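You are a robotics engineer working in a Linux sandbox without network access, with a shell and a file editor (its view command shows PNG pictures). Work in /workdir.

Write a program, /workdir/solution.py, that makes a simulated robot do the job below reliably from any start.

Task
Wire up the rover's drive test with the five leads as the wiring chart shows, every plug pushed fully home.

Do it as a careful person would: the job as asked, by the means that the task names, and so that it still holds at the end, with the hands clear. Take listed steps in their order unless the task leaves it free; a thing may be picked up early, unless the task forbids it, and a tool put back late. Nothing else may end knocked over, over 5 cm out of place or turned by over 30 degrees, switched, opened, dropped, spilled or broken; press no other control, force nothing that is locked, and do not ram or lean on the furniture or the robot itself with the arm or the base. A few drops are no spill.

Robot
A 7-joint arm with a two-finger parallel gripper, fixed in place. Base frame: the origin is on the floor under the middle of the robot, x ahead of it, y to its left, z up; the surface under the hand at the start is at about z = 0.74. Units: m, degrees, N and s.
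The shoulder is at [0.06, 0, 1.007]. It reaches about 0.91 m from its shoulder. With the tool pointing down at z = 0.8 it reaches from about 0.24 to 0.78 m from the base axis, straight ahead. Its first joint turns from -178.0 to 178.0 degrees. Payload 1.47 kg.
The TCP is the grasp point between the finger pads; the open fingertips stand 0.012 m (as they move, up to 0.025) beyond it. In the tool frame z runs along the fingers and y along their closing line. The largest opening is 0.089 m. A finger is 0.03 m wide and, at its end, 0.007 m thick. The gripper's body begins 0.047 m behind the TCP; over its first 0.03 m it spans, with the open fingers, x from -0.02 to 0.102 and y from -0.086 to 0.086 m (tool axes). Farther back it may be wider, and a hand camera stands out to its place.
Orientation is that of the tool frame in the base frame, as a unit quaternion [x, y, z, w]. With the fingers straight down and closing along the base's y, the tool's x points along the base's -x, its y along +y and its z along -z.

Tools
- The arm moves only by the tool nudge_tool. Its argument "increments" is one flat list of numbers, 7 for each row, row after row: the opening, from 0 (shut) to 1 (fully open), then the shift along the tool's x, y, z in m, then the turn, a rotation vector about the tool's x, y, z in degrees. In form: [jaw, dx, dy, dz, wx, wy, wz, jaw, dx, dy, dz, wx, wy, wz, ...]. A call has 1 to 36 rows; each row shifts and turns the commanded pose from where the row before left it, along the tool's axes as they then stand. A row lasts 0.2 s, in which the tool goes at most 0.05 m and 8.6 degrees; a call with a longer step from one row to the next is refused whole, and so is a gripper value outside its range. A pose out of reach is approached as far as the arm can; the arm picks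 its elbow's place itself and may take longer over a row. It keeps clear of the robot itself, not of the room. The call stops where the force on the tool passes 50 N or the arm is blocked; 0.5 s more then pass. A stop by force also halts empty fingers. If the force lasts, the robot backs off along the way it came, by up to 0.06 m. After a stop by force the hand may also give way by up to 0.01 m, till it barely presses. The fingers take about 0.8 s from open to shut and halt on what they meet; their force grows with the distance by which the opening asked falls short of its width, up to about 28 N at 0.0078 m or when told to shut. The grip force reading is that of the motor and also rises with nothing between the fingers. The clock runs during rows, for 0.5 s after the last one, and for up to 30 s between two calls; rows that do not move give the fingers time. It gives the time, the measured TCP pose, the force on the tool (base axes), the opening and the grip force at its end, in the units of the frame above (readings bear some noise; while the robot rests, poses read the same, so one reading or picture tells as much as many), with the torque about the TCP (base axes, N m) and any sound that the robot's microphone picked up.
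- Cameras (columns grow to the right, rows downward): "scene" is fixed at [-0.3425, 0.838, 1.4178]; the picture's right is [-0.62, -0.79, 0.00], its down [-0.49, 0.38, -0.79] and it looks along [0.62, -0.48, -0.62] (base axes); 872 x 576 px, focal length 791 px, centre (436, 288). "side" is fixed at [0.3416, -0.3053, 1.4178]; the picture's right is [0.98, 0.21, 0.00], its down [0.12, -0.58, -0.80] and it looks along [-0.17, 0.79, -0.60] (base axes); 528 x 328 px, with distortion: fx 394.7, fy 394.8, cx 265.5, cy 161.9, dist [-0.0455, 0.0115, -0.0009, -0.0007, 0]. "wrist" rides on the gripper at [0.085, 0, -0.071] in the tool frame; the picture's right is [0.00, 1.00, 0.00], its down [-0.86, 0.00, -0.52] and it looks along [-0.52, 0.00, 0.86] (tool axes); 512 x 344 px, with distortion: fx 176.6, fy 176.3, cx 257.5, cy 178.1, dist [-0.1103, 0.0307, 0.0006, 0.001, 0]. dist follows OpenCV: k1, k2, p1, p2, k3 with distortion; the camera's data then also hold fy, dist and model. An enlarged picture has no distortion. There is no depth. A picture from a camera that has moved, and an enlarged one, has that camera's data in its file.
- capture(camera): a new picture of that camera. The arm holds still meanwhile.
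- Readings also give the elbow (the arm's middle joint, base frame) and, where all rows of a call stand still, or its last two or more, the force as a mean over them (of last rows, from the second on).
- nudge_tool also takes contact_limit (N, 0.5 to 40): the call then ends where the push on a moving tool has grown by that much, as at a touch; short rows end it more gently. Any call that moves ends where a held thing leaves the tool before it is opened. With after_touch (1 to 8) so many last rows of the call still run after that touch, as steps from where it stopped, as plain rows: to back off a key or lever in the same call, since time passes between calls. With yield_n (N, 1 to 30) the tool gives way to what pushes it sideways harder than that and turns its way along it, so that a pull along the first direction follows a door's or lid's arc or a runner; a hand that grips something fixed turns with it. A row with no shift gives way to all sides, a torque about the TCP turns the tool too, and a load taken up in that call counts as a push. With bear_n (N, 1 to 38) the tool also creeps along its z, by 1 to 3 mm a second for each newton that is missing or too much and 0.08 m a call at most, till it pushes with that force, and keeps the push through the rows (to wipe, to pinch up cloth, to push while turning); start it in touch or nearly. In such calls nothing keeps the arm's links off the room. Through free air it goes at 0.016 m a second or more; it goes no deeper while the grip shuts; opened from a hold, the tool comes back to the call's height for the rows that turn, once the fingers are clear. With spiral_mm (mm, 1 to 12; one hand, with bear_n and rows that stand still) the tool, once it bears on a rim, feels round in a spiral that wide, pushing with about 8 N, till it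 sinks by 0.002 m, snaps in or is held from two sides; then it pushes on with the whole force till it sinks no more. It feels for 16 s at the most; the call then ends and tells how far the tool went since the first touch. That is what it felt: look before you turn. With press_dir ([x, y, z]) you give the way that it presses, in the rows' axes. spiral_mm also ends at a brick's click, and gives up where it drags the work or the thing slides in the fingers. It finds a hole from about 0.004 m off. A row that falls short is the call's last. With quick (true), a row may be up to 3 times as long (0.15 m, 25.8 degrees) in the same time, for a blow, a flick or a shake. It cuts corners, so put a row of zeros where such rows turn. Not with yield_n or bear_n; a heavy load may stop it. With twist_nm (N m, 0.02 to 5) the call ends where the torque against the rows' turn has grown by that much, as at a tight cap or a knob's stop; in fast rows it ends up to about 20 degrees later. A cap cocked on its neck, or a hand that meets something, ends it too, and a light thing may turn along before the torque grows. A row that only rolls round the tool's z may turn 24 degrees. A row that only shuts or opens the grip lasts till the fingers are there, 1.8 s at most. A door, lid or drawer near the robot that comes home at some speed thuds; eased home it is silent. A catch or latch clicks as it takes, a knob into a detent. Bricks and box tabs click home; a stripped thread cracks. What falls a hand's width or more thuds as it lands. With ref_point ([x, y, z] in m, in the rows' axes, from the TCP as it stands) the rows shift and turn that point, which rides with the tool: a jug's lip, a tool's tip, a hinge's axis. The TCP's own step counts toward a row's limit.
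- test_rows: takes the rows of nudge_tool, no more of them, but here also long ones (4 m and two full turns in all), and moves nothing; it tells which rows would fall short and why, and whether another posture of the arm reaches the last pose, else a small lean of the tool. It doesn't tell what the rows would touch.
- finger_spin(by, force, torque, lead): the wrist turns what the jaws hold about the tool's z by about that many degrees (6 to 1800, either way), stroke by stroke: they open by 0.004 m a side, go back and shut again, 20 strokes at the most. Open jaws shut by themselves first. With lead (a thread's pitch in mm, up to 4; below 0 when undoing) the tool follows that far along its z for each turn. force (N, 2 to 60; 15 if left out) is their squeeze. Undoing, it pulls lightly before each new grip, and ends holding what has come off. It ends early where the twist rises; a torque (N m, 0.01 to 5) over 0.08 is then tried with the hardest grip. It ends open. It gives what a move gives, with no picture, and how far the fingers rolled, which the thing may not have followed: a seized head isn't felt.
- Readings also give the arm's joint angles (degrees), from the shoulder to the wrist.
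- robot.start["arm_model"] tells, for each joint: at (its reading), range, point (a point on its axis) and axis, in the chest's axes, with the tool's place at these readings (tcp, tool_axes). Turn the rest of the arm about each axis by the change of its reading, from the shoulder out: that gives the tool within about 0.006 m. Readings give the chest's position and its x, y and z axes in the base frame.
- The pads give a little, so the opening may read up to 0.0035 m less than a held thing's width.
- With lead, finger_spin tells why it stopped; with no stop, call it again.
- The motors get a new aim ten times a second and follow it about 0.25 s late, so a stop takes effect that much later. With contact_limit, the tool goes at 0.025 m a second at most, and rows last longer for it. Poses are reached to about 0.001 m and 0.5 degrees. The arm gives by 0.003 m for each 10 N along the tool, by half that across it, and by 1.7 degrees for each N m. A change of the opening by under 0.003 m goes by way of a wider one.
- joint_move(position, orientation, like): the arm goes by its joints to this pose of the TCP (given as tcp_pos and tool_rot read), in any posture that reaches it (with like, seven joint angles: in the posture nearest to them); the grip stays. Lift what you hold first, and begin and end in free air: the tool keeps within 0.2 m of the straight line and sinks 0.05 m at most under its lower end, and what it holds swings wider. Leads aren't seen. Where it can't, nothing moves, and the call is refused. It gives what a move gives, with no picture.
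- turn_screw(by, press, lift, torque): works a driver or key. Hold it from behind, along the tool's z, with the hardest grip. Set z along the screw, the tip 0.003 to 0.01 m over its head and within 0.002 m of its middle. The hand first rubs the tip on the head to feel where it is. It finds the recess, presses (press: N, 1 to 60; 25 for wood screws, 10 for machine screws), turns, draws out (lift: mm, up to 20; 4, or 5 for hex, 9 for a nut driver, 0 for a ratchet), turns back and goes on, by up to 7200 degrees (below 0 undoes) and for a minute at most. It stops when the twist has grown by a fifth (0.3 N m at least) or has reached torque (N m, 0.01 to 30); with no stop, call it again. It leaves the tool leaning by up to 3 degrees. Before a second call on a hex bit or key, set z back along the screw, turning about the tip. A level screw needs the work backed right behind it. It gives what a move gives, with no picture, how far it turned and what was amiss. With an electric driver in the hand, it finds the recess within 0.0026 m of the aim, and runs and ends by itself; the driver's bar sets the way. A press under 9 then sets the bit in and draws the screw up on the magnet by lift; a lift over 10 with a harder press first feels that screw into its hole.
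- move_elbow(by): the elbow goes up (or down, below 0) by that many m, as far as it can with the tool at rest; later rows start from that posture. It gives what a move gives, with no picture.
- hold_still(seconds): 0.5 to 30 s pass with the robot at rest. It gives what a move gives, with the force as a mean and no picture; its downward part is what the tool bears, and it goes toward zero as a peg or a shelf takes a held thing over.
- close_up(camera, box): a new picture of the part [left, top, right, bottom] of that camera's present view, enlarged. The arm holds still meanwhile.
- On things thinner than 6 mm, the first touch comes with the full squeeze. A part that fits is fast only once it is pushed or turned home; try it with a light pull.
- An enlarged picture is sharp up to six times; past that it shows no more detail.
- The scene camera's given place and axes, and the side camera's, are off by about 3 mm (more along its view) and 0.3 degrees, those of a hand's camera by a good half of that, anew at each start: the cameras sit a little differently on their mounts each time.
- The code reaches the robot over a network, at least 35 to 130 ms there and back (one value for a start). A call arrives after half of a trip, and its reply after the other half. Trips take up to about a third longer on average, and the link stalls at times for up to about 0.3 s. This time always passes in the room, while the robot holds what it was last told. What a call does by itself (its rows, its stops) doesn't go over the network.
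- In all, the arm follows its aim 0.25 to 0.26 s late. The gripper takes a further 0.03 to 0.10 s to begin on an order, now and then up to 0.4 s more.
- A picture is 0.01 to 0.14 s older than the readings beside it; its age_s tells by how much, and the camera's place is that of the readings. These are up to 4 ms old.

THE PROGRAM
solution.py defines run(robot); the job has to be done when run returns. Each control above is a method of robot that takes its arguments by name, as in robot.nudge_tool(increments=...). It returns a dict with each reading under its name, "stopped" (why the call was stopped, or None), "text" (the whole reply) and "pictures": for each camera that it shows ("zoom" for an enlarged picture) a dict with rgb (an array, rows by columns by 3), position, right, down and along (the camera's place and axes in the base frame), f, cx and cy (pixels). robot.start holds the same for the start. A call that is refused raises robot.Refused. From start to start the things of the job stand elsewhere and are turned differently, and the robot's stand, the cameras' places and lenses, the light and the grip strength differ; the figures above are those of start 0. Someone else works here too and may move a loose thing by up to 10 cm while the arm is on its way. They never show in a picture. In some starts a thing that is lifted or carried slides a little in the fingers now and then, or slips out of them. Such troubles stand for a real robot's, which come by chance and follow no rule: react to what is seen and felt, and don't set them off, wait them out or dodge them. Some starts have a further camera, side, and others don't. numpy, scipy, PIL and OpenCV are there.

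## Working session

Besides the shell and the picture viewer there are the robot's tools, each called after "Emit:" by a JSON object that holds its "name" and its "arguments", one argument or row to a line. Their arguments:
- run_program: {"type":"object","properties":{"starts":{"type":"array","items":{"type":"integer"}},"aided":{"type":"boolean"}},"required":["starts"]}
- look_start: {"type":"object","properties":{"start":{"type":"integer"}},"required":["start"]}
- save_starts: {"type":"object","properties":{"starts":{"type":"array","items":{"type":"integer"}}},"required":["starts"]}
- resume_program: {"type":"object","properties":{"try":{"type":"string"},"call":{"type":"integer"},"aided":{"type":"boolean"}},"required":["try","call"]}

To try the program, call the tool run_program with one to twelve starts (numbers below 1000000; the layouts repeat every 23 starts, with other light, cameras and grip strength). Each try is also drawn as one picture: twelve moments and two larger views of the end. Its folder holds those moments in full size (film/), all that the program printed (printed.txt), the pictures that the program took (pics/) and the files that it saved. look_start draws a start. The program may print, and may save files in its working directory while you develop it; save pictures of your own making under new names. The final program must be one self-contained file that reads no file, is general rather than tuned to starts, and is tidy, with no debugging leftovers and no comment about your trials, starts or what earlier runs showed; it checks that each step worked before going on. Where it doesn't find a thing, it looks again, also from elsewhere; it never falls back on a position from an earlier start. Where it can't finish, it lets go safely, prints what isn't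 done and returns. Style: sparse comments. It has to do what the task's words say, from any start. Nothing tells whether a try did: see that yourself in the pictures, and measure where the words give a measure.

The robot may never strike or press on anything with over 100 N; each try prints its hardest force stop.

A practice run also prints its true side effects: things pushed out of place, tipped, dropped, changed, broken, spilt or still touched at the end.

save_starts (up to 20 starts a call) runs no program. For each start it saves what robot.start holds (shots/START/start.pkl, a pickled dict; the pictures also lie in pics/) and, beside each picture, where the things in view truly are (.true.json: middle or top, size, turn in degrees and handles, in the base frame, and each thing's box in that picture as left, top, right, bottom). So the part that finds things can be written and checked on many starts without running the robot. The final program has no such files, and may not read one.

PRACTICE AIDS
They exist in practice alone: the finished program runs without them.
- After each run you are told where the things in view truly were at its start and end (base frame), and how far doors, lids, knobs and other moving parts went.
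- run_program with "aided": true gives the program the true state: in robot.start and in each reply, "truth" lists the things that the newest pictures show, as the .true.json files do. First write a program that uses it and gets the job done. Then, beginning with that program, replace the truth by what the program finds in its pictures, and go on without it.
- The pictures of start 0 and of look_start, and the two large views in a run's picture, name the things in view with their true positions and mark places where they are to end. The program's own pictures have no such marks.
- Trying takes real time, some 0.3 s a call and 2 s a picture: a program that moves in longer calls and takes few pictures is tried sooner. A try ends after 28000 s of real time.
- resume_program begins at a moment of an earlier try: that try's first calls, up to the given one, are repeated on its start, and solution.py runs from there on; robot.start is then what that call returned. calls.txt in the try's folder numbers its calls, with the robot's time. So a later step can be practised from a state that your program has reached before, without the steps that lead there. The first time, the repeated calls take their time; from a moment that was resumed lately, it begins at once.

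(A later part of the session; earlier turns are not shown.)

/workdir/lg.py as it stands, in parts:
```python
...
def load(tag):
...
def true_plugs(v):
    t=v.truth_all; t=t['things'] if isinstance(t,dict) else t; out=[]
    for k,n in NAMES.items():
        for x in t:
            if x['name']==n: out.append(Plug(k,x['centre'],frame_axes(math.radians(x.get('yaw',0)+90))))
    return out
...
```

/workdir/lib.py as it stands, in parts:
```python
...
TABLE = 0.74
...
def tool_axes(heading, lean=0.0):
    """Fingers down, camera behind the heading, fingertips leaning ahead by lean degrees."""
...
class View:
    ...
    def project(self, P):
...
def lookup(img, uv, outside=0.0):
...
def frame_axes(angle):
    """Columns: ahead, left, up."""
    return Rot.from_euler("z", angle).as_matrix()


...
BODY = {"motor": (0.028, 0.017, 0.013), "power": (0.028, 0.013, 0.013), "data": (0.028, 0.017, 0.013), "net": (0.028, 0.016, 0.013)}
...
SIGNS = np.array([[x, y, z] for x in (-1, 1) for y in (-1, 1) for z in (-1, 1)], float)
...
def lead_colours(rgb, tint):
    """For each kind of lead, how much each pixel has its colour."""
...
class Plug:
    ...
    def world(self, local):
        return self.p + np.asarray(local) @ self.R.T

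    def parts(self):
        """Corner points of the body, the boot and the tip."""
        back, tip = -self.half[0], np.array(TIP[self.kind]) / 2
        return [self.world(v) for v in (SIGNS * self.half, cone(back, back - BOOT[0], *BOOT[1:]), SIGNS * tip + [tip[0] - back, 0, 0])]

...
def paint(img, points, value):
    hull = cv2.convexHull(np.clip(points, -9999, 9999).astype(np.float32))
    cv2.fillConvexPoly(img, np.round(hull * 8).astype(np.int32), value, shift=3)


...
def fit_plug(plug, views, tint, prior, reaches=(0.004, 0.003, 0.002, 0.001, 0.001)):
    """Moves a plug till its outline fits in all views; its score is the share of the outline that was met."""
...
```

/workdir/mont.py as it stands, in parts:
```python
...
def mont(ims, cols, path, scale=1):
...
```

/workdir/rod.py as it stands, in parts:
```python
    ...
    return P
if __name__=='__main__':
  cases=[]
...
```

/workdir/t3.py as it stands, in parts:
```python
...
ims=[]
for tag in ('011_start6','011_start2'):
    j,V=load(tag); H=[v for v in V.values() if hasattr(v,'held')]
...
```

View /workdir/v/a.png

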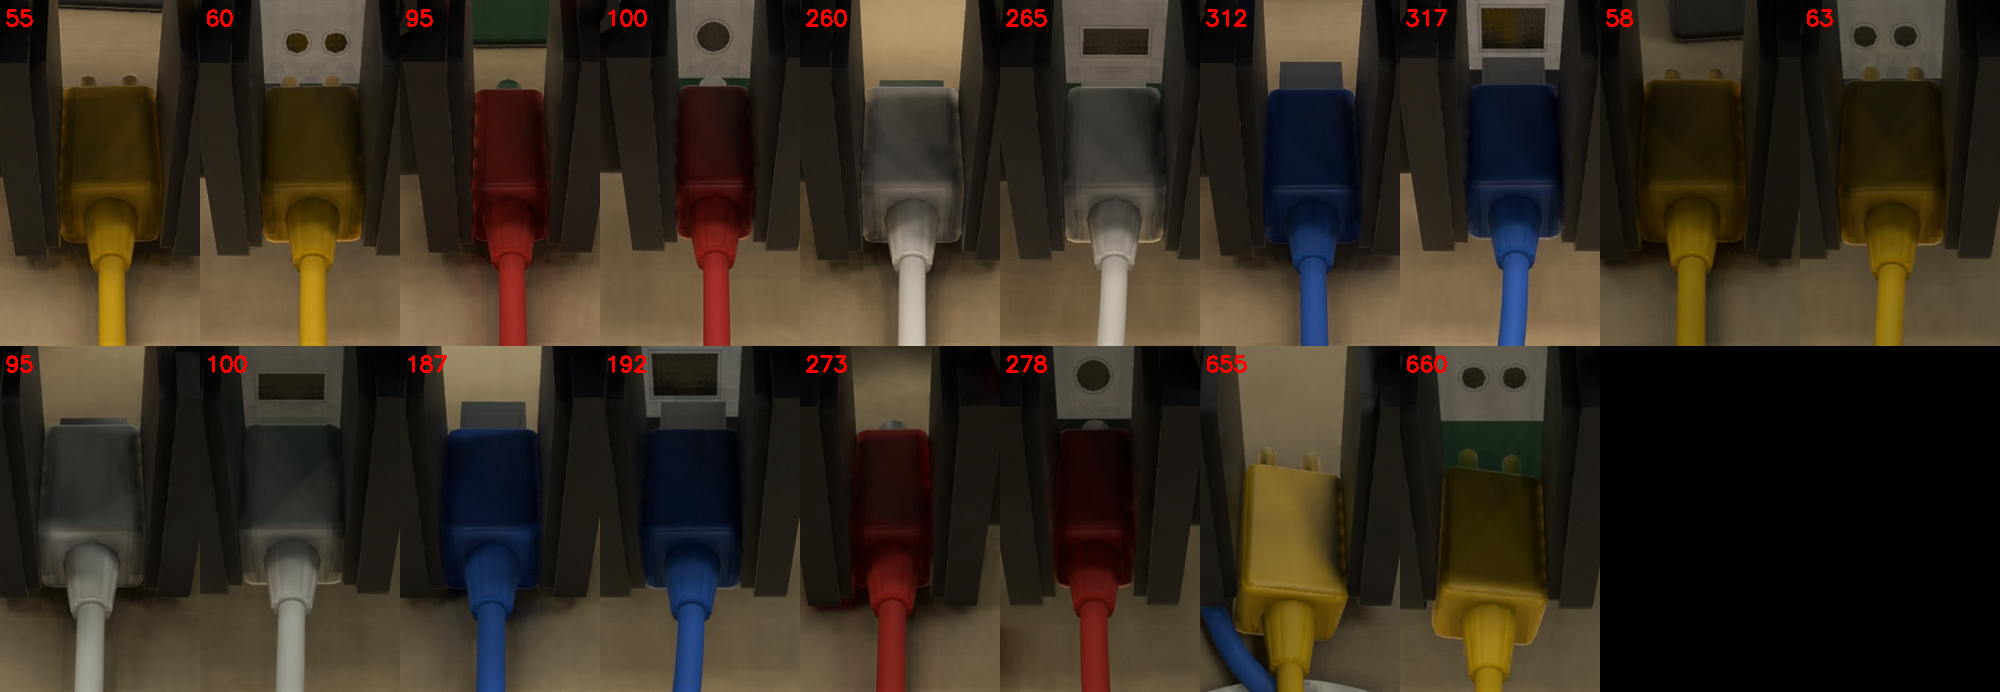

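```bash
cd /workdir && cat > grip.py <<'E'


FINGER_REACH, FINGER_HALF = 0.0253, 0.015
# Half the hand's width beyond its opening, by the height over the fingertips.
HAND_PROFILE = ([0, 0.021, 0.022, 0.034, 0.035, 0.047, 0.048], [0.007, 0.007, 0.015, 0.015, 0.022, 0.022, 0.038])


class Grip:
    """A hold across a plug's body: lean, how far the fingers reach past its middle and stay over its underside, room at each side."""

    def __init__(self, plug, lean, front=0.0112, sole=0.0012, room=(0.005, 0.005)):
        lean = max(lean + math.degrees(math.asin(plug.R[2, 0])), 2.0)
        s, c = math.sin(math.radians(lean)), math.cos(math.radians(lean))
        self.plug, self.R, self.slant = plug, tool_axes(plug.heading, lean), s / c
        self.width = 2 * plug.half[1:] @ np.abs(self.R[:, 1] @ plug.R[:, 1:])
        self.gap = self.width + sum(room)
        self.p = plug.p + frame_axes(plug.heading) @ [front - FINGER_REACH * s - FINGER_HALF * c, (room[0] - room[1]) / 2, 0]
        self.p[2] = max(TABLE, plug.p[2] - plug.half[2]) + sole + FINGER_REACH * c + FINGER_HALF * s
        self.sweep = None

    def meets(self, points, margin=0.001, shift=0.0, gap=None):
        """Which points lie between the fingers or in the hand's way as it comes straight down."""
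        x, y, z = ((points - self.p - shift) @ self.R).T
        up = FINGER_REACH - z
        half = (self.gap if gap is None else gap) / 2 + np.interp(up, *HAND_PROFILE)
        within = (x > -FINGER_HALF - up * self.slant - margin) & (x < FINGER_HALF + margin + 0.1 * (up > 0.065))
        return (up > -0.0003) & within & (np.abs(y) < half + margin)


def clutter(plug, views, tint):
    """Points round a plug at which the views agree that the core of some other part of a lead is."""
    grid = np.mgrid[-0.045:0.06:0.001, -0.05:0.05:0.001, 0.002:0.044:0.001].reshape(3, -1).T
    points = [*plug.p[:2], TABLE] + grid @ frame_axes(plug.heading).T
    shown, possible = np.zeros((len(points), 4), int), np.ones((len(points), 4), bool)
    same, top = np.array([kind == plug.kind for kind in BODY]), plug.parts()[0][:, 2].max()
    for view in views:
        pixel = np.linalg.norm(plug.p - view.c) / view.K[0, 0]
        own = np.zeros(view.rgb.shape[:2], np.uint8)
        for part in plug.parts():
            paint(own, view.project(part), 1)
        own = cv2.distanceTransform(1 - own, cv2.DIST_L2, 3) * pixel < 0.0015
        dark = view.rgb.max(2) < 0.36 * math.exp(tint[2])
        dark = cv2.dilate(cv2.morphologyEx(dark.astype(np.uint8), cv2.MORPH_OPEN, np.ones((7, 7))), np.ones((7, 7)))
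        cores = [cv2.distanceTransform((m > 0.45).astype(np.uint8), cv2.DIST_L2, 3) * pixel > 0.0011 for m in lead_colours(view.rgb, tint).values()]
        uv = view.project(points)
        inside, hidden = lookup(own.astype(np.float32), uv) > 0.5, lookup(dark.astype(np.float32), uv, 1.0) > 0.5
        masked = inside[:, None] & (same | (points[:, 2:] < top))
        seen = (lookup(np.dstack(cores).astype(np.float32), uv) > 0.4) & ~masked
        possible &= seen | masked | hidden[:, None]
        shown += seen
        keep = possible.any(1)
        points, possible, shown = points[keep], possible[keep], shown[keep]
    points = points[(possible & (shown >= 2)).any(1)]
    local = (points - plug.p) @ frame_axes(plug.heading)
    return points[(np.abs(local[:, 1]) > plug.half[1] + 0.001) | (points[:, 2] > top - 0.002)]


def best_grip(plug, lean, soft, hard):
    """The hold that meets nothing hard and the least that is soft; raised cables in its way are swept aside. None if there is none."""
    raised, choices = soft[:, 2] > max(TABLE + 0.0095, plug.p[2]), []
    for front, dislike in ((0.0112, 0), (0.007, 8), (0.002, 20)):
        for sole, weak in ((0.0012, 0), (0.0048, 6)):
            for room in itertools.product((0.005, 0.0022), repeat=2):
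                grip = Grip(plug, lean, front, sole, room)
                met = grip.meets(soft, 0.0015)
                low, high = (met & ~raised).sum(), (met & raised).sum()
                if low < 40 and not grip.meets(hard).any():
                    choices.append((low + min(4 * high, 40) + dislike + weak + 1000 * (0.01 - sum(room)), len(choices), grip, front, high))
    for *_, grip, front, high in sorted(choices):
        if high < 10:
            return grip
        grip.sweep = sweep_in(plug, front, soft, hard)
        if grip.sweep:
            return grip
    return None


def sweep_in(plug, front, soft, hard):
    """The shut hand just over the plug, and the shortest shift from which it can get there, pushing cables back or aside."""
    over = Grip(plug, 0, front, plug.parts()[0][:, 2].max() + 0.0008 - max(TABLE, plug.p[2] - plug.half[2]))
    for distance in np.arange(0, 0.05, 0.002):
        for way in np.radians([0, 45, -45, 90, -90]):
            shift = frame_axes(plug.heading + way)[:, 0] * distance
            if over.meets(soft, 0.003, shift, 0.0).sum() < 3 and not any(over.meets(hard, 0.002, shift * t, 0.0).any() for t in (0.5, 1)):
                return over, shift
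    return None


def slip(before, after, held):
    """How far the held plug's rear end has moved between two like pictures of the fingers."""
    def edges(view):
        grey = cv2.GaussianBlur(np.log(view.rgb.astype(np.float32).max(2) + 20), (0, 0), 1.2)
        return np.tanh(np.dstack([cv2.Sobel(grey, cv2.CV_32F, 1, 0), cv2.Sobel(grey, cv2.CV_32F, 0, 1)]) * 6)

    rear = before.tool_p + held.world(SIGNS * [0.008, 0.005, 0.004] + [-0.019, 0, 0.001]) @ before.tool_R.T
    x, y, w, h = cv2.boundingRect(np.clip(before.project(rear), 0, np.subtract(before.rgb.shape[1::-1], 1)).astype(np.float32))
    match = cv2.matchTemplate(edges(after), edges(before)[y:y + h, x:x + w], cv2.TM_CCORR_NORMED)
    row, column = np.unravel_index(match.argmax(), match.shape)
    moved = math.hypot(column - x, row - y) * np.linalg.norm(rear.mean(0) - before.c) / before.K[0, 0]
    return moved if match.max() > 0.5 else math.inf
E
cat > mk.sh <<'E'
cat base.py kin.py arm.py see.py plates.py plugs.py grip.py plan.py job.py > lib.py
cat lib.py dev.py > solution.py
E
sh mk.sh; cat > t4.py <<'E'
from lg import *
import time
for tag in ('011_start6','011_start2'):
    j,V=load(tag); H=[v for v in V.values() if hasattr(v,'held')]
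    print([round(slip(a,b,Plug(*a.held))*1000,1) for a,b in zip(H,H[1:]) if np.allclose(a.held[1],b.held[1])])
ims=[]
def show(j,plug,views):
    t=time.time(); C=clutter(plug,views,j.tint); t=time.time()-t
    hard=np.zeros((0,3)); g=best_grip(plug,8,C,hard)
    im=np.full((400,400,3),255,np.uint8); F=frame_axes(plug.heading)
    def px(P): l=(P-plug.p)@F; return np.column_stack([200-l[:,1]*3500,220-l[:,0]*3500])
    for q,z in sorted(zip(map(tuple,px(C)),C[:,2]-TABLE),key=lambda t:t[1]): cv2.circle(im,(int(q[0]),int(q[1])),2,[int(c) for c in cv2.applyColorMap(np.uint8([[z/0.044*255]]),cv2.COLORMAP_JET)[0,0]],-1)
    for part in plug.parts(): cv2.polylines(im,[cv2.convexHull(px(part).astype(np.int32))],True,(0,0,0),1)
    def foot(g,gap,shift,col):
        for s in (-1,1): cv2.polylines(im,[px(g.p+shift+np.array([[x,s*(gap/2+y),FINGER_REACH] for x,y in ((-.015,0),(.015,0),(.015,.007),(-.015,.007))])@g.R.T).astype(np.int32)],True,col,1)
    if g:
        foot(g,g.gap,0,(0,128,0))
        if g.sweep: foot(g.sweep[0],0,g.sweep[1],(255,0,255))
    cv2.putText(im,'%d %.1fs %s'%(len(C),t,None if g is None else 'z%.1f'%((g.p[2]-Grip(plug,8).p[2])*1000)),(5,20),0,.6,(0,0,0),1)
    return im
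if __name__=='__main__':
  j,V=load('011_start2')
  for ns in ((473,476,479),(516,519,522),(83,86,89),(386,389,392)):
    ks=sorted(V); i=ks.index(ns[2]); views=[V[k] for k in ks[i-2:i+1]]
    c=views[2].c+views[2].R[:,2]*0.16
    p=min([p for p in true_plugs(views[0]) if p.p[2]<.76],key=lambda p:np.linalg.norm(views[2].project(p.p)-[256,173]))
    p=fit_plug(p,views,j.tint,on_bench)
    ims+=[views[0].rgb[::-1,::-1,::-1],views[2].rgb[::-1,::-1,::-1],show(j,p,views)]
  mont(ims,3,'v/a.png',.8)
E
python3 t4.py
```

```text
[np.float64(0.3), np.float64(0.3), np.float64(0.9), np.float64(0.3), np.float64(0.4), np.float64(0.8), np.float64(0.5), np.float64(0.5), np.float64(0.9), np.float64(0.9), np.float64(0.3), np.float64(0.9), np.float64(0.8), np.float64(1.2), np.float64(0.2), np.float64(0.0), np.float64(0.5), np.float64(0.5), np.float64(0.2), np.float64(0.0)]
[np.float64(1.0), np.float64(0.0), np.float64(0.5), np.float64(0.5), np.float64(0.0), np.float64(0.0), np.float64(0.0), np.float64(0.0), np.float64(0.6), np.float64(0.7), np.float64(0.3), np.float64(0.9), np.float64(0.3), np.float64(0.3), np.float64(0.0), np.float64(0.0), np.float64(0.5), np.float64(0.4), np.float64(0.8), np.float64(0.6), inf, np.float64(0.5), inf, np.float64(0.2), np.float64(0.2), inf, np.float64(0.6), np.float64(0.6), np.float64(0.4)]
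```

View /workdir/v/a.png

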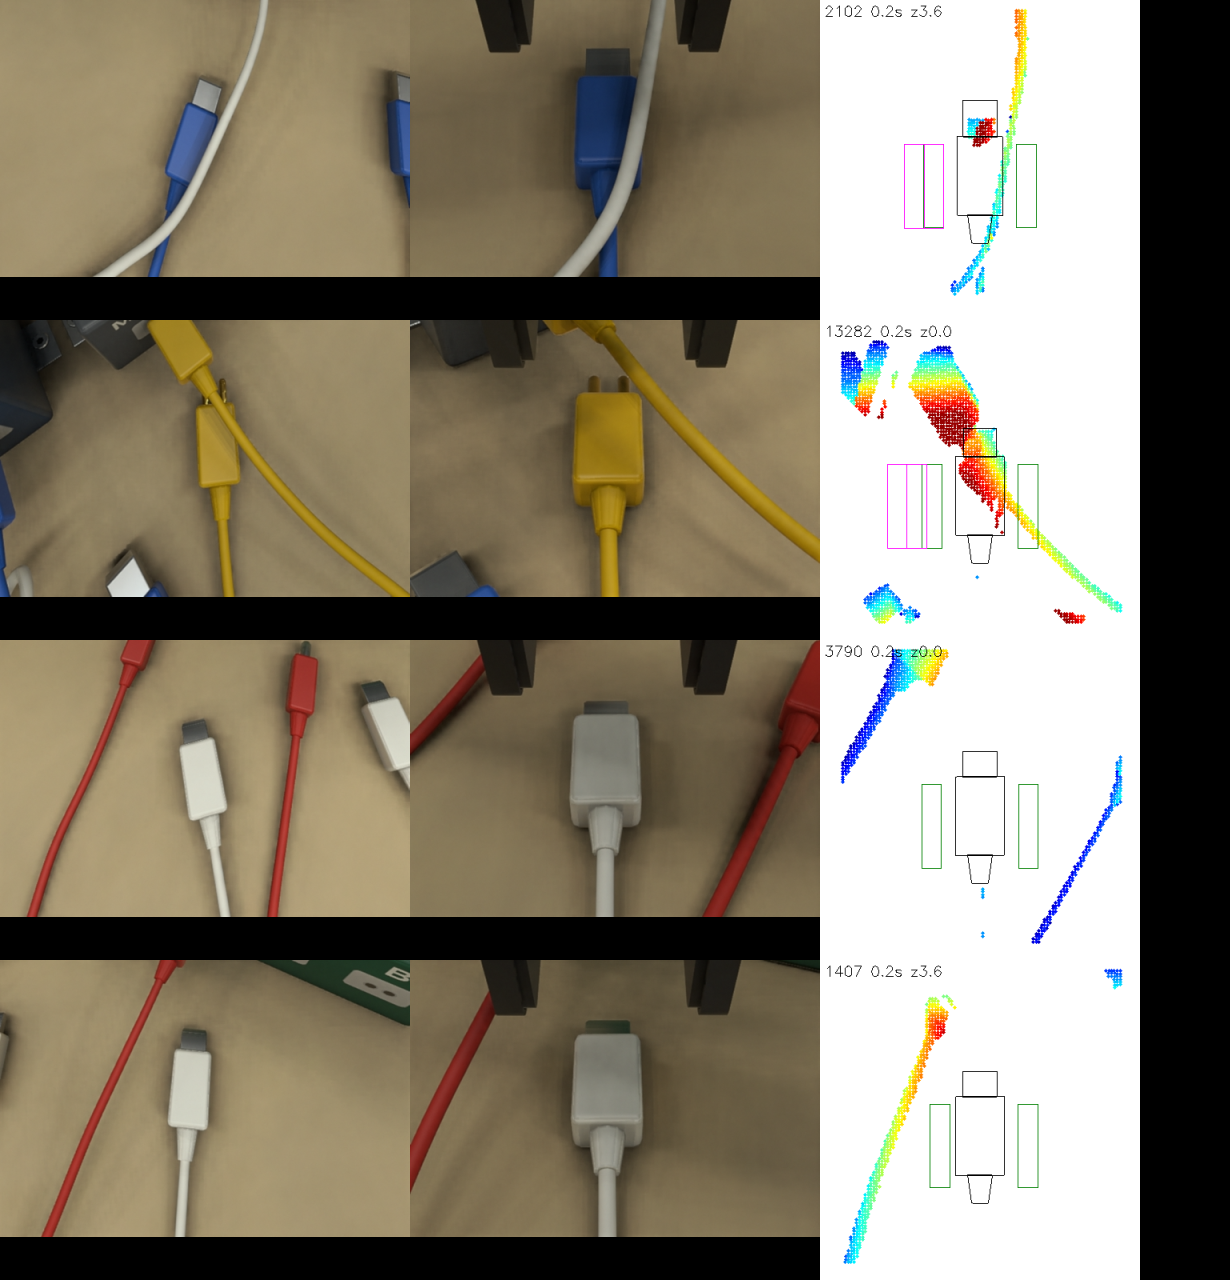

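```bash
cd /workdir && ls && cat mk.sh && wc -l *.py && cat base.py kin.py arm.py
```

```text
arm.py
base.py
dbg.py
dev.py
dims.py
exp.py
grip.py
job.py
kin.py
lay.pkl
lg.py
lib.py
mk.sh
mont.py
ns.py
pics
pics.py
plan.py
plates.py
plugs.py
rod.py
runs
see.py
shots
showpk.py
solution.py
start0
t1.py
t2.py
t3.py
t4.py
tb.py
topall.py
v
cat base.py kin.py arm.py see.py plates.py plugs.py grip.py plan.py job.py > lib.py
cat lib.py dev.py > solution.py
   101 arm.py
    61 base.py
    10 dbg.py
    91 dev.py
    45 dims.py
    54 exp.py
   100 grip.py
   257 job.py
    25 kin.py
    27 lg.py
  1019 lib.py
    10 mont.py
    13 ns.py
    15 pics.py
   126 plan.py
    93 plates.py
   181 plugs.py
    69 rod.py
    75 see.py
     7 showpk.py
  1110 solution.py
    16 t1.py
    37 t2.py
    11 t3.py
    29 t4.py
    42 tb.py
    14 topall.py
  3638 total
import functools
import itertools
import math

import cv2
import numpy as np
from scipy.optimize import least_squares
from scipy.spatial.transform import Rotation as Rot

UP = np.array([0.0, 0.0, 1.0])
TABLE = 0.74
SOCKET_HEIGHT = 0.032
OPENING = 0.089


def unit(v):
    v = np.asarray(v, float)
    return v / np.linalg.norm(v)


def tool_axes(heading, lean=0.0):
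    """Fingers down, camera behind the heading, fingertips leaning ahead by lean degrees."""
    h = np.array([math.cos(heading), math.sin(heading), 0.0])
    c, s = math.cos(math.radians(lean)), math.sin(math.radians(lean))
    z = h * s - UP * c
    x = -h * c - UP * s
    return np.column_stack([x, np.cross(z, x), z])


class View:
    """A picture with its camera; enlarged pictures have no distortion."""

    def __init__(self, pic):
        self.rgb = pic["rgb"]
        self.c = np.array(pic["position"], float)
        self.R = Rot.from_matrix(np.column_stack([pic["right"], pic["down"], pic["along"]])).as_matrix()
        self.K = np.array([[pic["f"], 0, pic["cx"]], [0, pic.get("fy", pic["f"]), pic["cy"]], [0, 0, 1.0]])
        self.dist = np.array(pic["dist"], float) if "dist" in pic else None

    def project(self, P):
        q = (np.asarray(P, float) - self.c) @ self.R
        z = np.maximum(q[..., 2], 1e-6)
        x, y = q[..., 0] / z, q[..., 1] / z
        if self.dist is not None:
            k1, k2, p1, p2, k3 = self.dist
            r2 = np.minimum(x * x + y * y, 50.0)
            g = 1 + r2 * (k1 + r2 * (k2 + r2 * k3))
            x, y = x * g + 2 * p1 * x * y + p2 * (r2 + 2 * x * x), y * g + 2 * p2 * x * y + p1 * (r2 + 2 * y * y)
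        return np.stack([x * self.K[0, 0] + self.K[0, 2], y * self.K[1, 1] + self.K[1, 2]], -1)


def wrap(angle):
    return (angle + math.pi) % (2 * math.pi) - math.pi


def corrected(view, error):
    return view.c + view.R @ error[:3], view.R @ Rot.from_rotvec(error[3:]).as_matrix()


def turn_between(R1, R2):
    return math.degrees(Rot.from_matrix(R1.T @ R2).magnitude())


class Kinematics:
    def __init__(self, start):
        m = start["arm_model"]
        self.at, self.range = np.array(m["at"]), np.array(m["range"])
        self.point, self.axis = np.array(m["point"]) + start["chest position"], np.array(m["axis"])
        self.tcp = np.array(start["tcp_pos"])
        self.axes = Rot.from_quat(start["tool_rot"]).as_matrix()

    def forward(self, q):
        p, R = self.tcp, self.axes
        turns = Rot.from_rotvec(self.axis * np.radians(q - self.at)[:, None]).as_matrix()
        for c, T in zip(self.point[::-1], turns[::-1]):
            p, R = c + T @ (p - c), T @ R
        return p, R

    def solve(self, p, R, like, margin=8.0):
        """The posture nearest to like that reaches a pose, and by how much (mm or degrees) it misses."""
        def miss(q):
            fp, fR = self.forward(q)
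            return np.r_[(fp - p) * 1000, Rot.from_matrix(R.T @ fR).as_rotvec(degrees=True) * 2, (q - like) * 0.02]
        lo, hi = self.range[:, 0] + margin, self.range[:, 1] - margin
        fit = least_squares(miss, np.clip(like, lo + 1, hi - 1), bounds=(lo, hi), max_nfev=40)
        return fit.x, np.abs(fit.fun[:6]).max()


class Arm:
    def __init__(self, robot):
        self.robot, self.jaw = robot, 1.0
        self.kin = Kinematics(robot.start)
        self.take(robot.start)
        self.wrist = robot.start["pictures"]["wrist"]
        seen = View(self.wrist)
        self.mount = (seen.c - self.p) @ self.R, self.R.T @ seen.R
        self.lens_error = np.zeros(6)

    def take(self, reply):
        self.last = reply
        self.p = np.array(reply["tcp_pos"], float)
        self.R = Rot.from_quat(reply["tool_rot"]).as_matrix()
        self.q = np.array(reply["joint angles"], float)
        return reply

    def rows(self, goals, step=0.04, turn=8.0, jaw=None):
        jaw = self.jaw if jaw is None else jaw
        p, R, out = self.p, self.R, []
        for goal, axes in goals:
            w = Rot.from_matrix(R.T @ axes).as_rotvec(degrees=True)
            n = max(1, math.ceil(np.linalg.norm(goal - p) / step), math.ceil(np.linalg.norm(w) / turn))
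            d, dR = (goal - p) / n, Rot.from_rotvec(w / n, degrees=True).as_matrix()
            for _ in range(n):
                out.append([jaw, *(R.T @ d), *(w / n)])
                R = R @ dR
            p = goal
        return out

    def run(self, rows, **options):
        for i in range(0, len(rows), 36):
            flat = [float(v) for row in rows[i:i + 36] for v in row]
            reply = self.take(self.robot.nudge_tool(increments=flat, **options))
            if reply["stopped"]:
                break
        self.jaw = rows[-1][0]
        return reply

    def go(self, p, R=None, step=0.04, jaw=None, **options):
        return self.run(self.rows([(np.asarray(p, float), self.R if R is None else R)], step, jaw=jaw), **options)

    def settle(self, p, R, tol=0.0005, tries=4, **options):
        """Goes to a pose and takes up what the arm falls short by."""
        for _ in range(tries):
            reply = self.go(p, R, step=0.01, **options)
            if reply["stopped"] or (np.linalg.norm(self.p - p) < tol and turn_between(self.R, R) < 0.6):
                break
        return reply

    def bearing(self, p):
        return math.atan2(p[1] - self.kin.point[0][1], p[0] - self.kin.point[0][0])

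    def posture(self, p, R, side):
        """Joint angles for a pose with the last joint on one side (-1 or 1) of its dead zone, and their miss."""
        turn = math.degrees(wrap(self.bearing(p) - math.atan2(-R[0, 1], R[1, 1])))
        like = np.array([math.degrees(self.bearing(p)), 20, 0, 105, 0, 50, np.clip(turn + 180 * side, -165, 165)])
        return self.kin.solve(p, R, like)

    def reaches(self, p, R, side):
        q, miss = self.posture(p, R, side)
        return miss < 1.0 and q[3] > 42 and abs(q[2]) < 62

    def easy_heading(self, p, heading, side):
        """The nearest heading that the last joint can take at p with the elbow up."""
        room = -side * wrap(self.bearing(p) - heading)
        return heading + side * max(0.0, math.radians(14) - room)

    def fly(self, p, R, side):
        """A move through free air that ends with the elbow up."""
        like = self.posture(p, R, side)[0]
        try:
            self.take(self.robot.joint_move(position=p.tolist(), orientation=Rot.from_matrix(R).as_quat().tolist(), like=like.tolist()))
        except self.robot.Refused:
            if self.q[6] * side < 60:
                by = 130 * side - self.q[6]
                n = math.ceil(abs(by) / 20)
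                self.run([[self.jaw, 0, 0, 0, 0, 0, by / n]] * n)
            self.go(p, R)

    def grip(self, gap):
        return self.run([[min(gap / OPENING, 1.0), 0, 0, 0, 0, 0, 0]])

    def force(self):
        return np.array(self.take(dict(self.robot.hold_still(seconds=0.5), still=True))["contact_force"])

    def close_up(self, points):
        """An enlarged hand-camera picture that holds these points."""
        if self.last.get("still") is None:
            self.force()
        eye = self.R @ self.mount[1]
        whole = View(dict(self.wrist, position=self.p + self.R @ self.mount[0], right=eye[:, 0], down=eye[:, 1], along=eye[:, 2]))
        uv, size = whole.project(np.array(points)), whole.rgb.shape[1::-1]
        lo, hi = np.clip(uv.min(0), 0, np.subtract(size, 24)), np.clip(uv.max(0) + 1, 24, size)
        view = View(self.robot.close_up(camera="wrist", box=[int(v) for v in (*lo, *hi)])["pictures"]["zoom"])
        view.tool_R = view.R @ self.mount[1].T
        view.tool_p = view.c - view.tool_R @ self.mount[0]
        view.c, view.R = corrected(view, self.lens_error)
        return view
```

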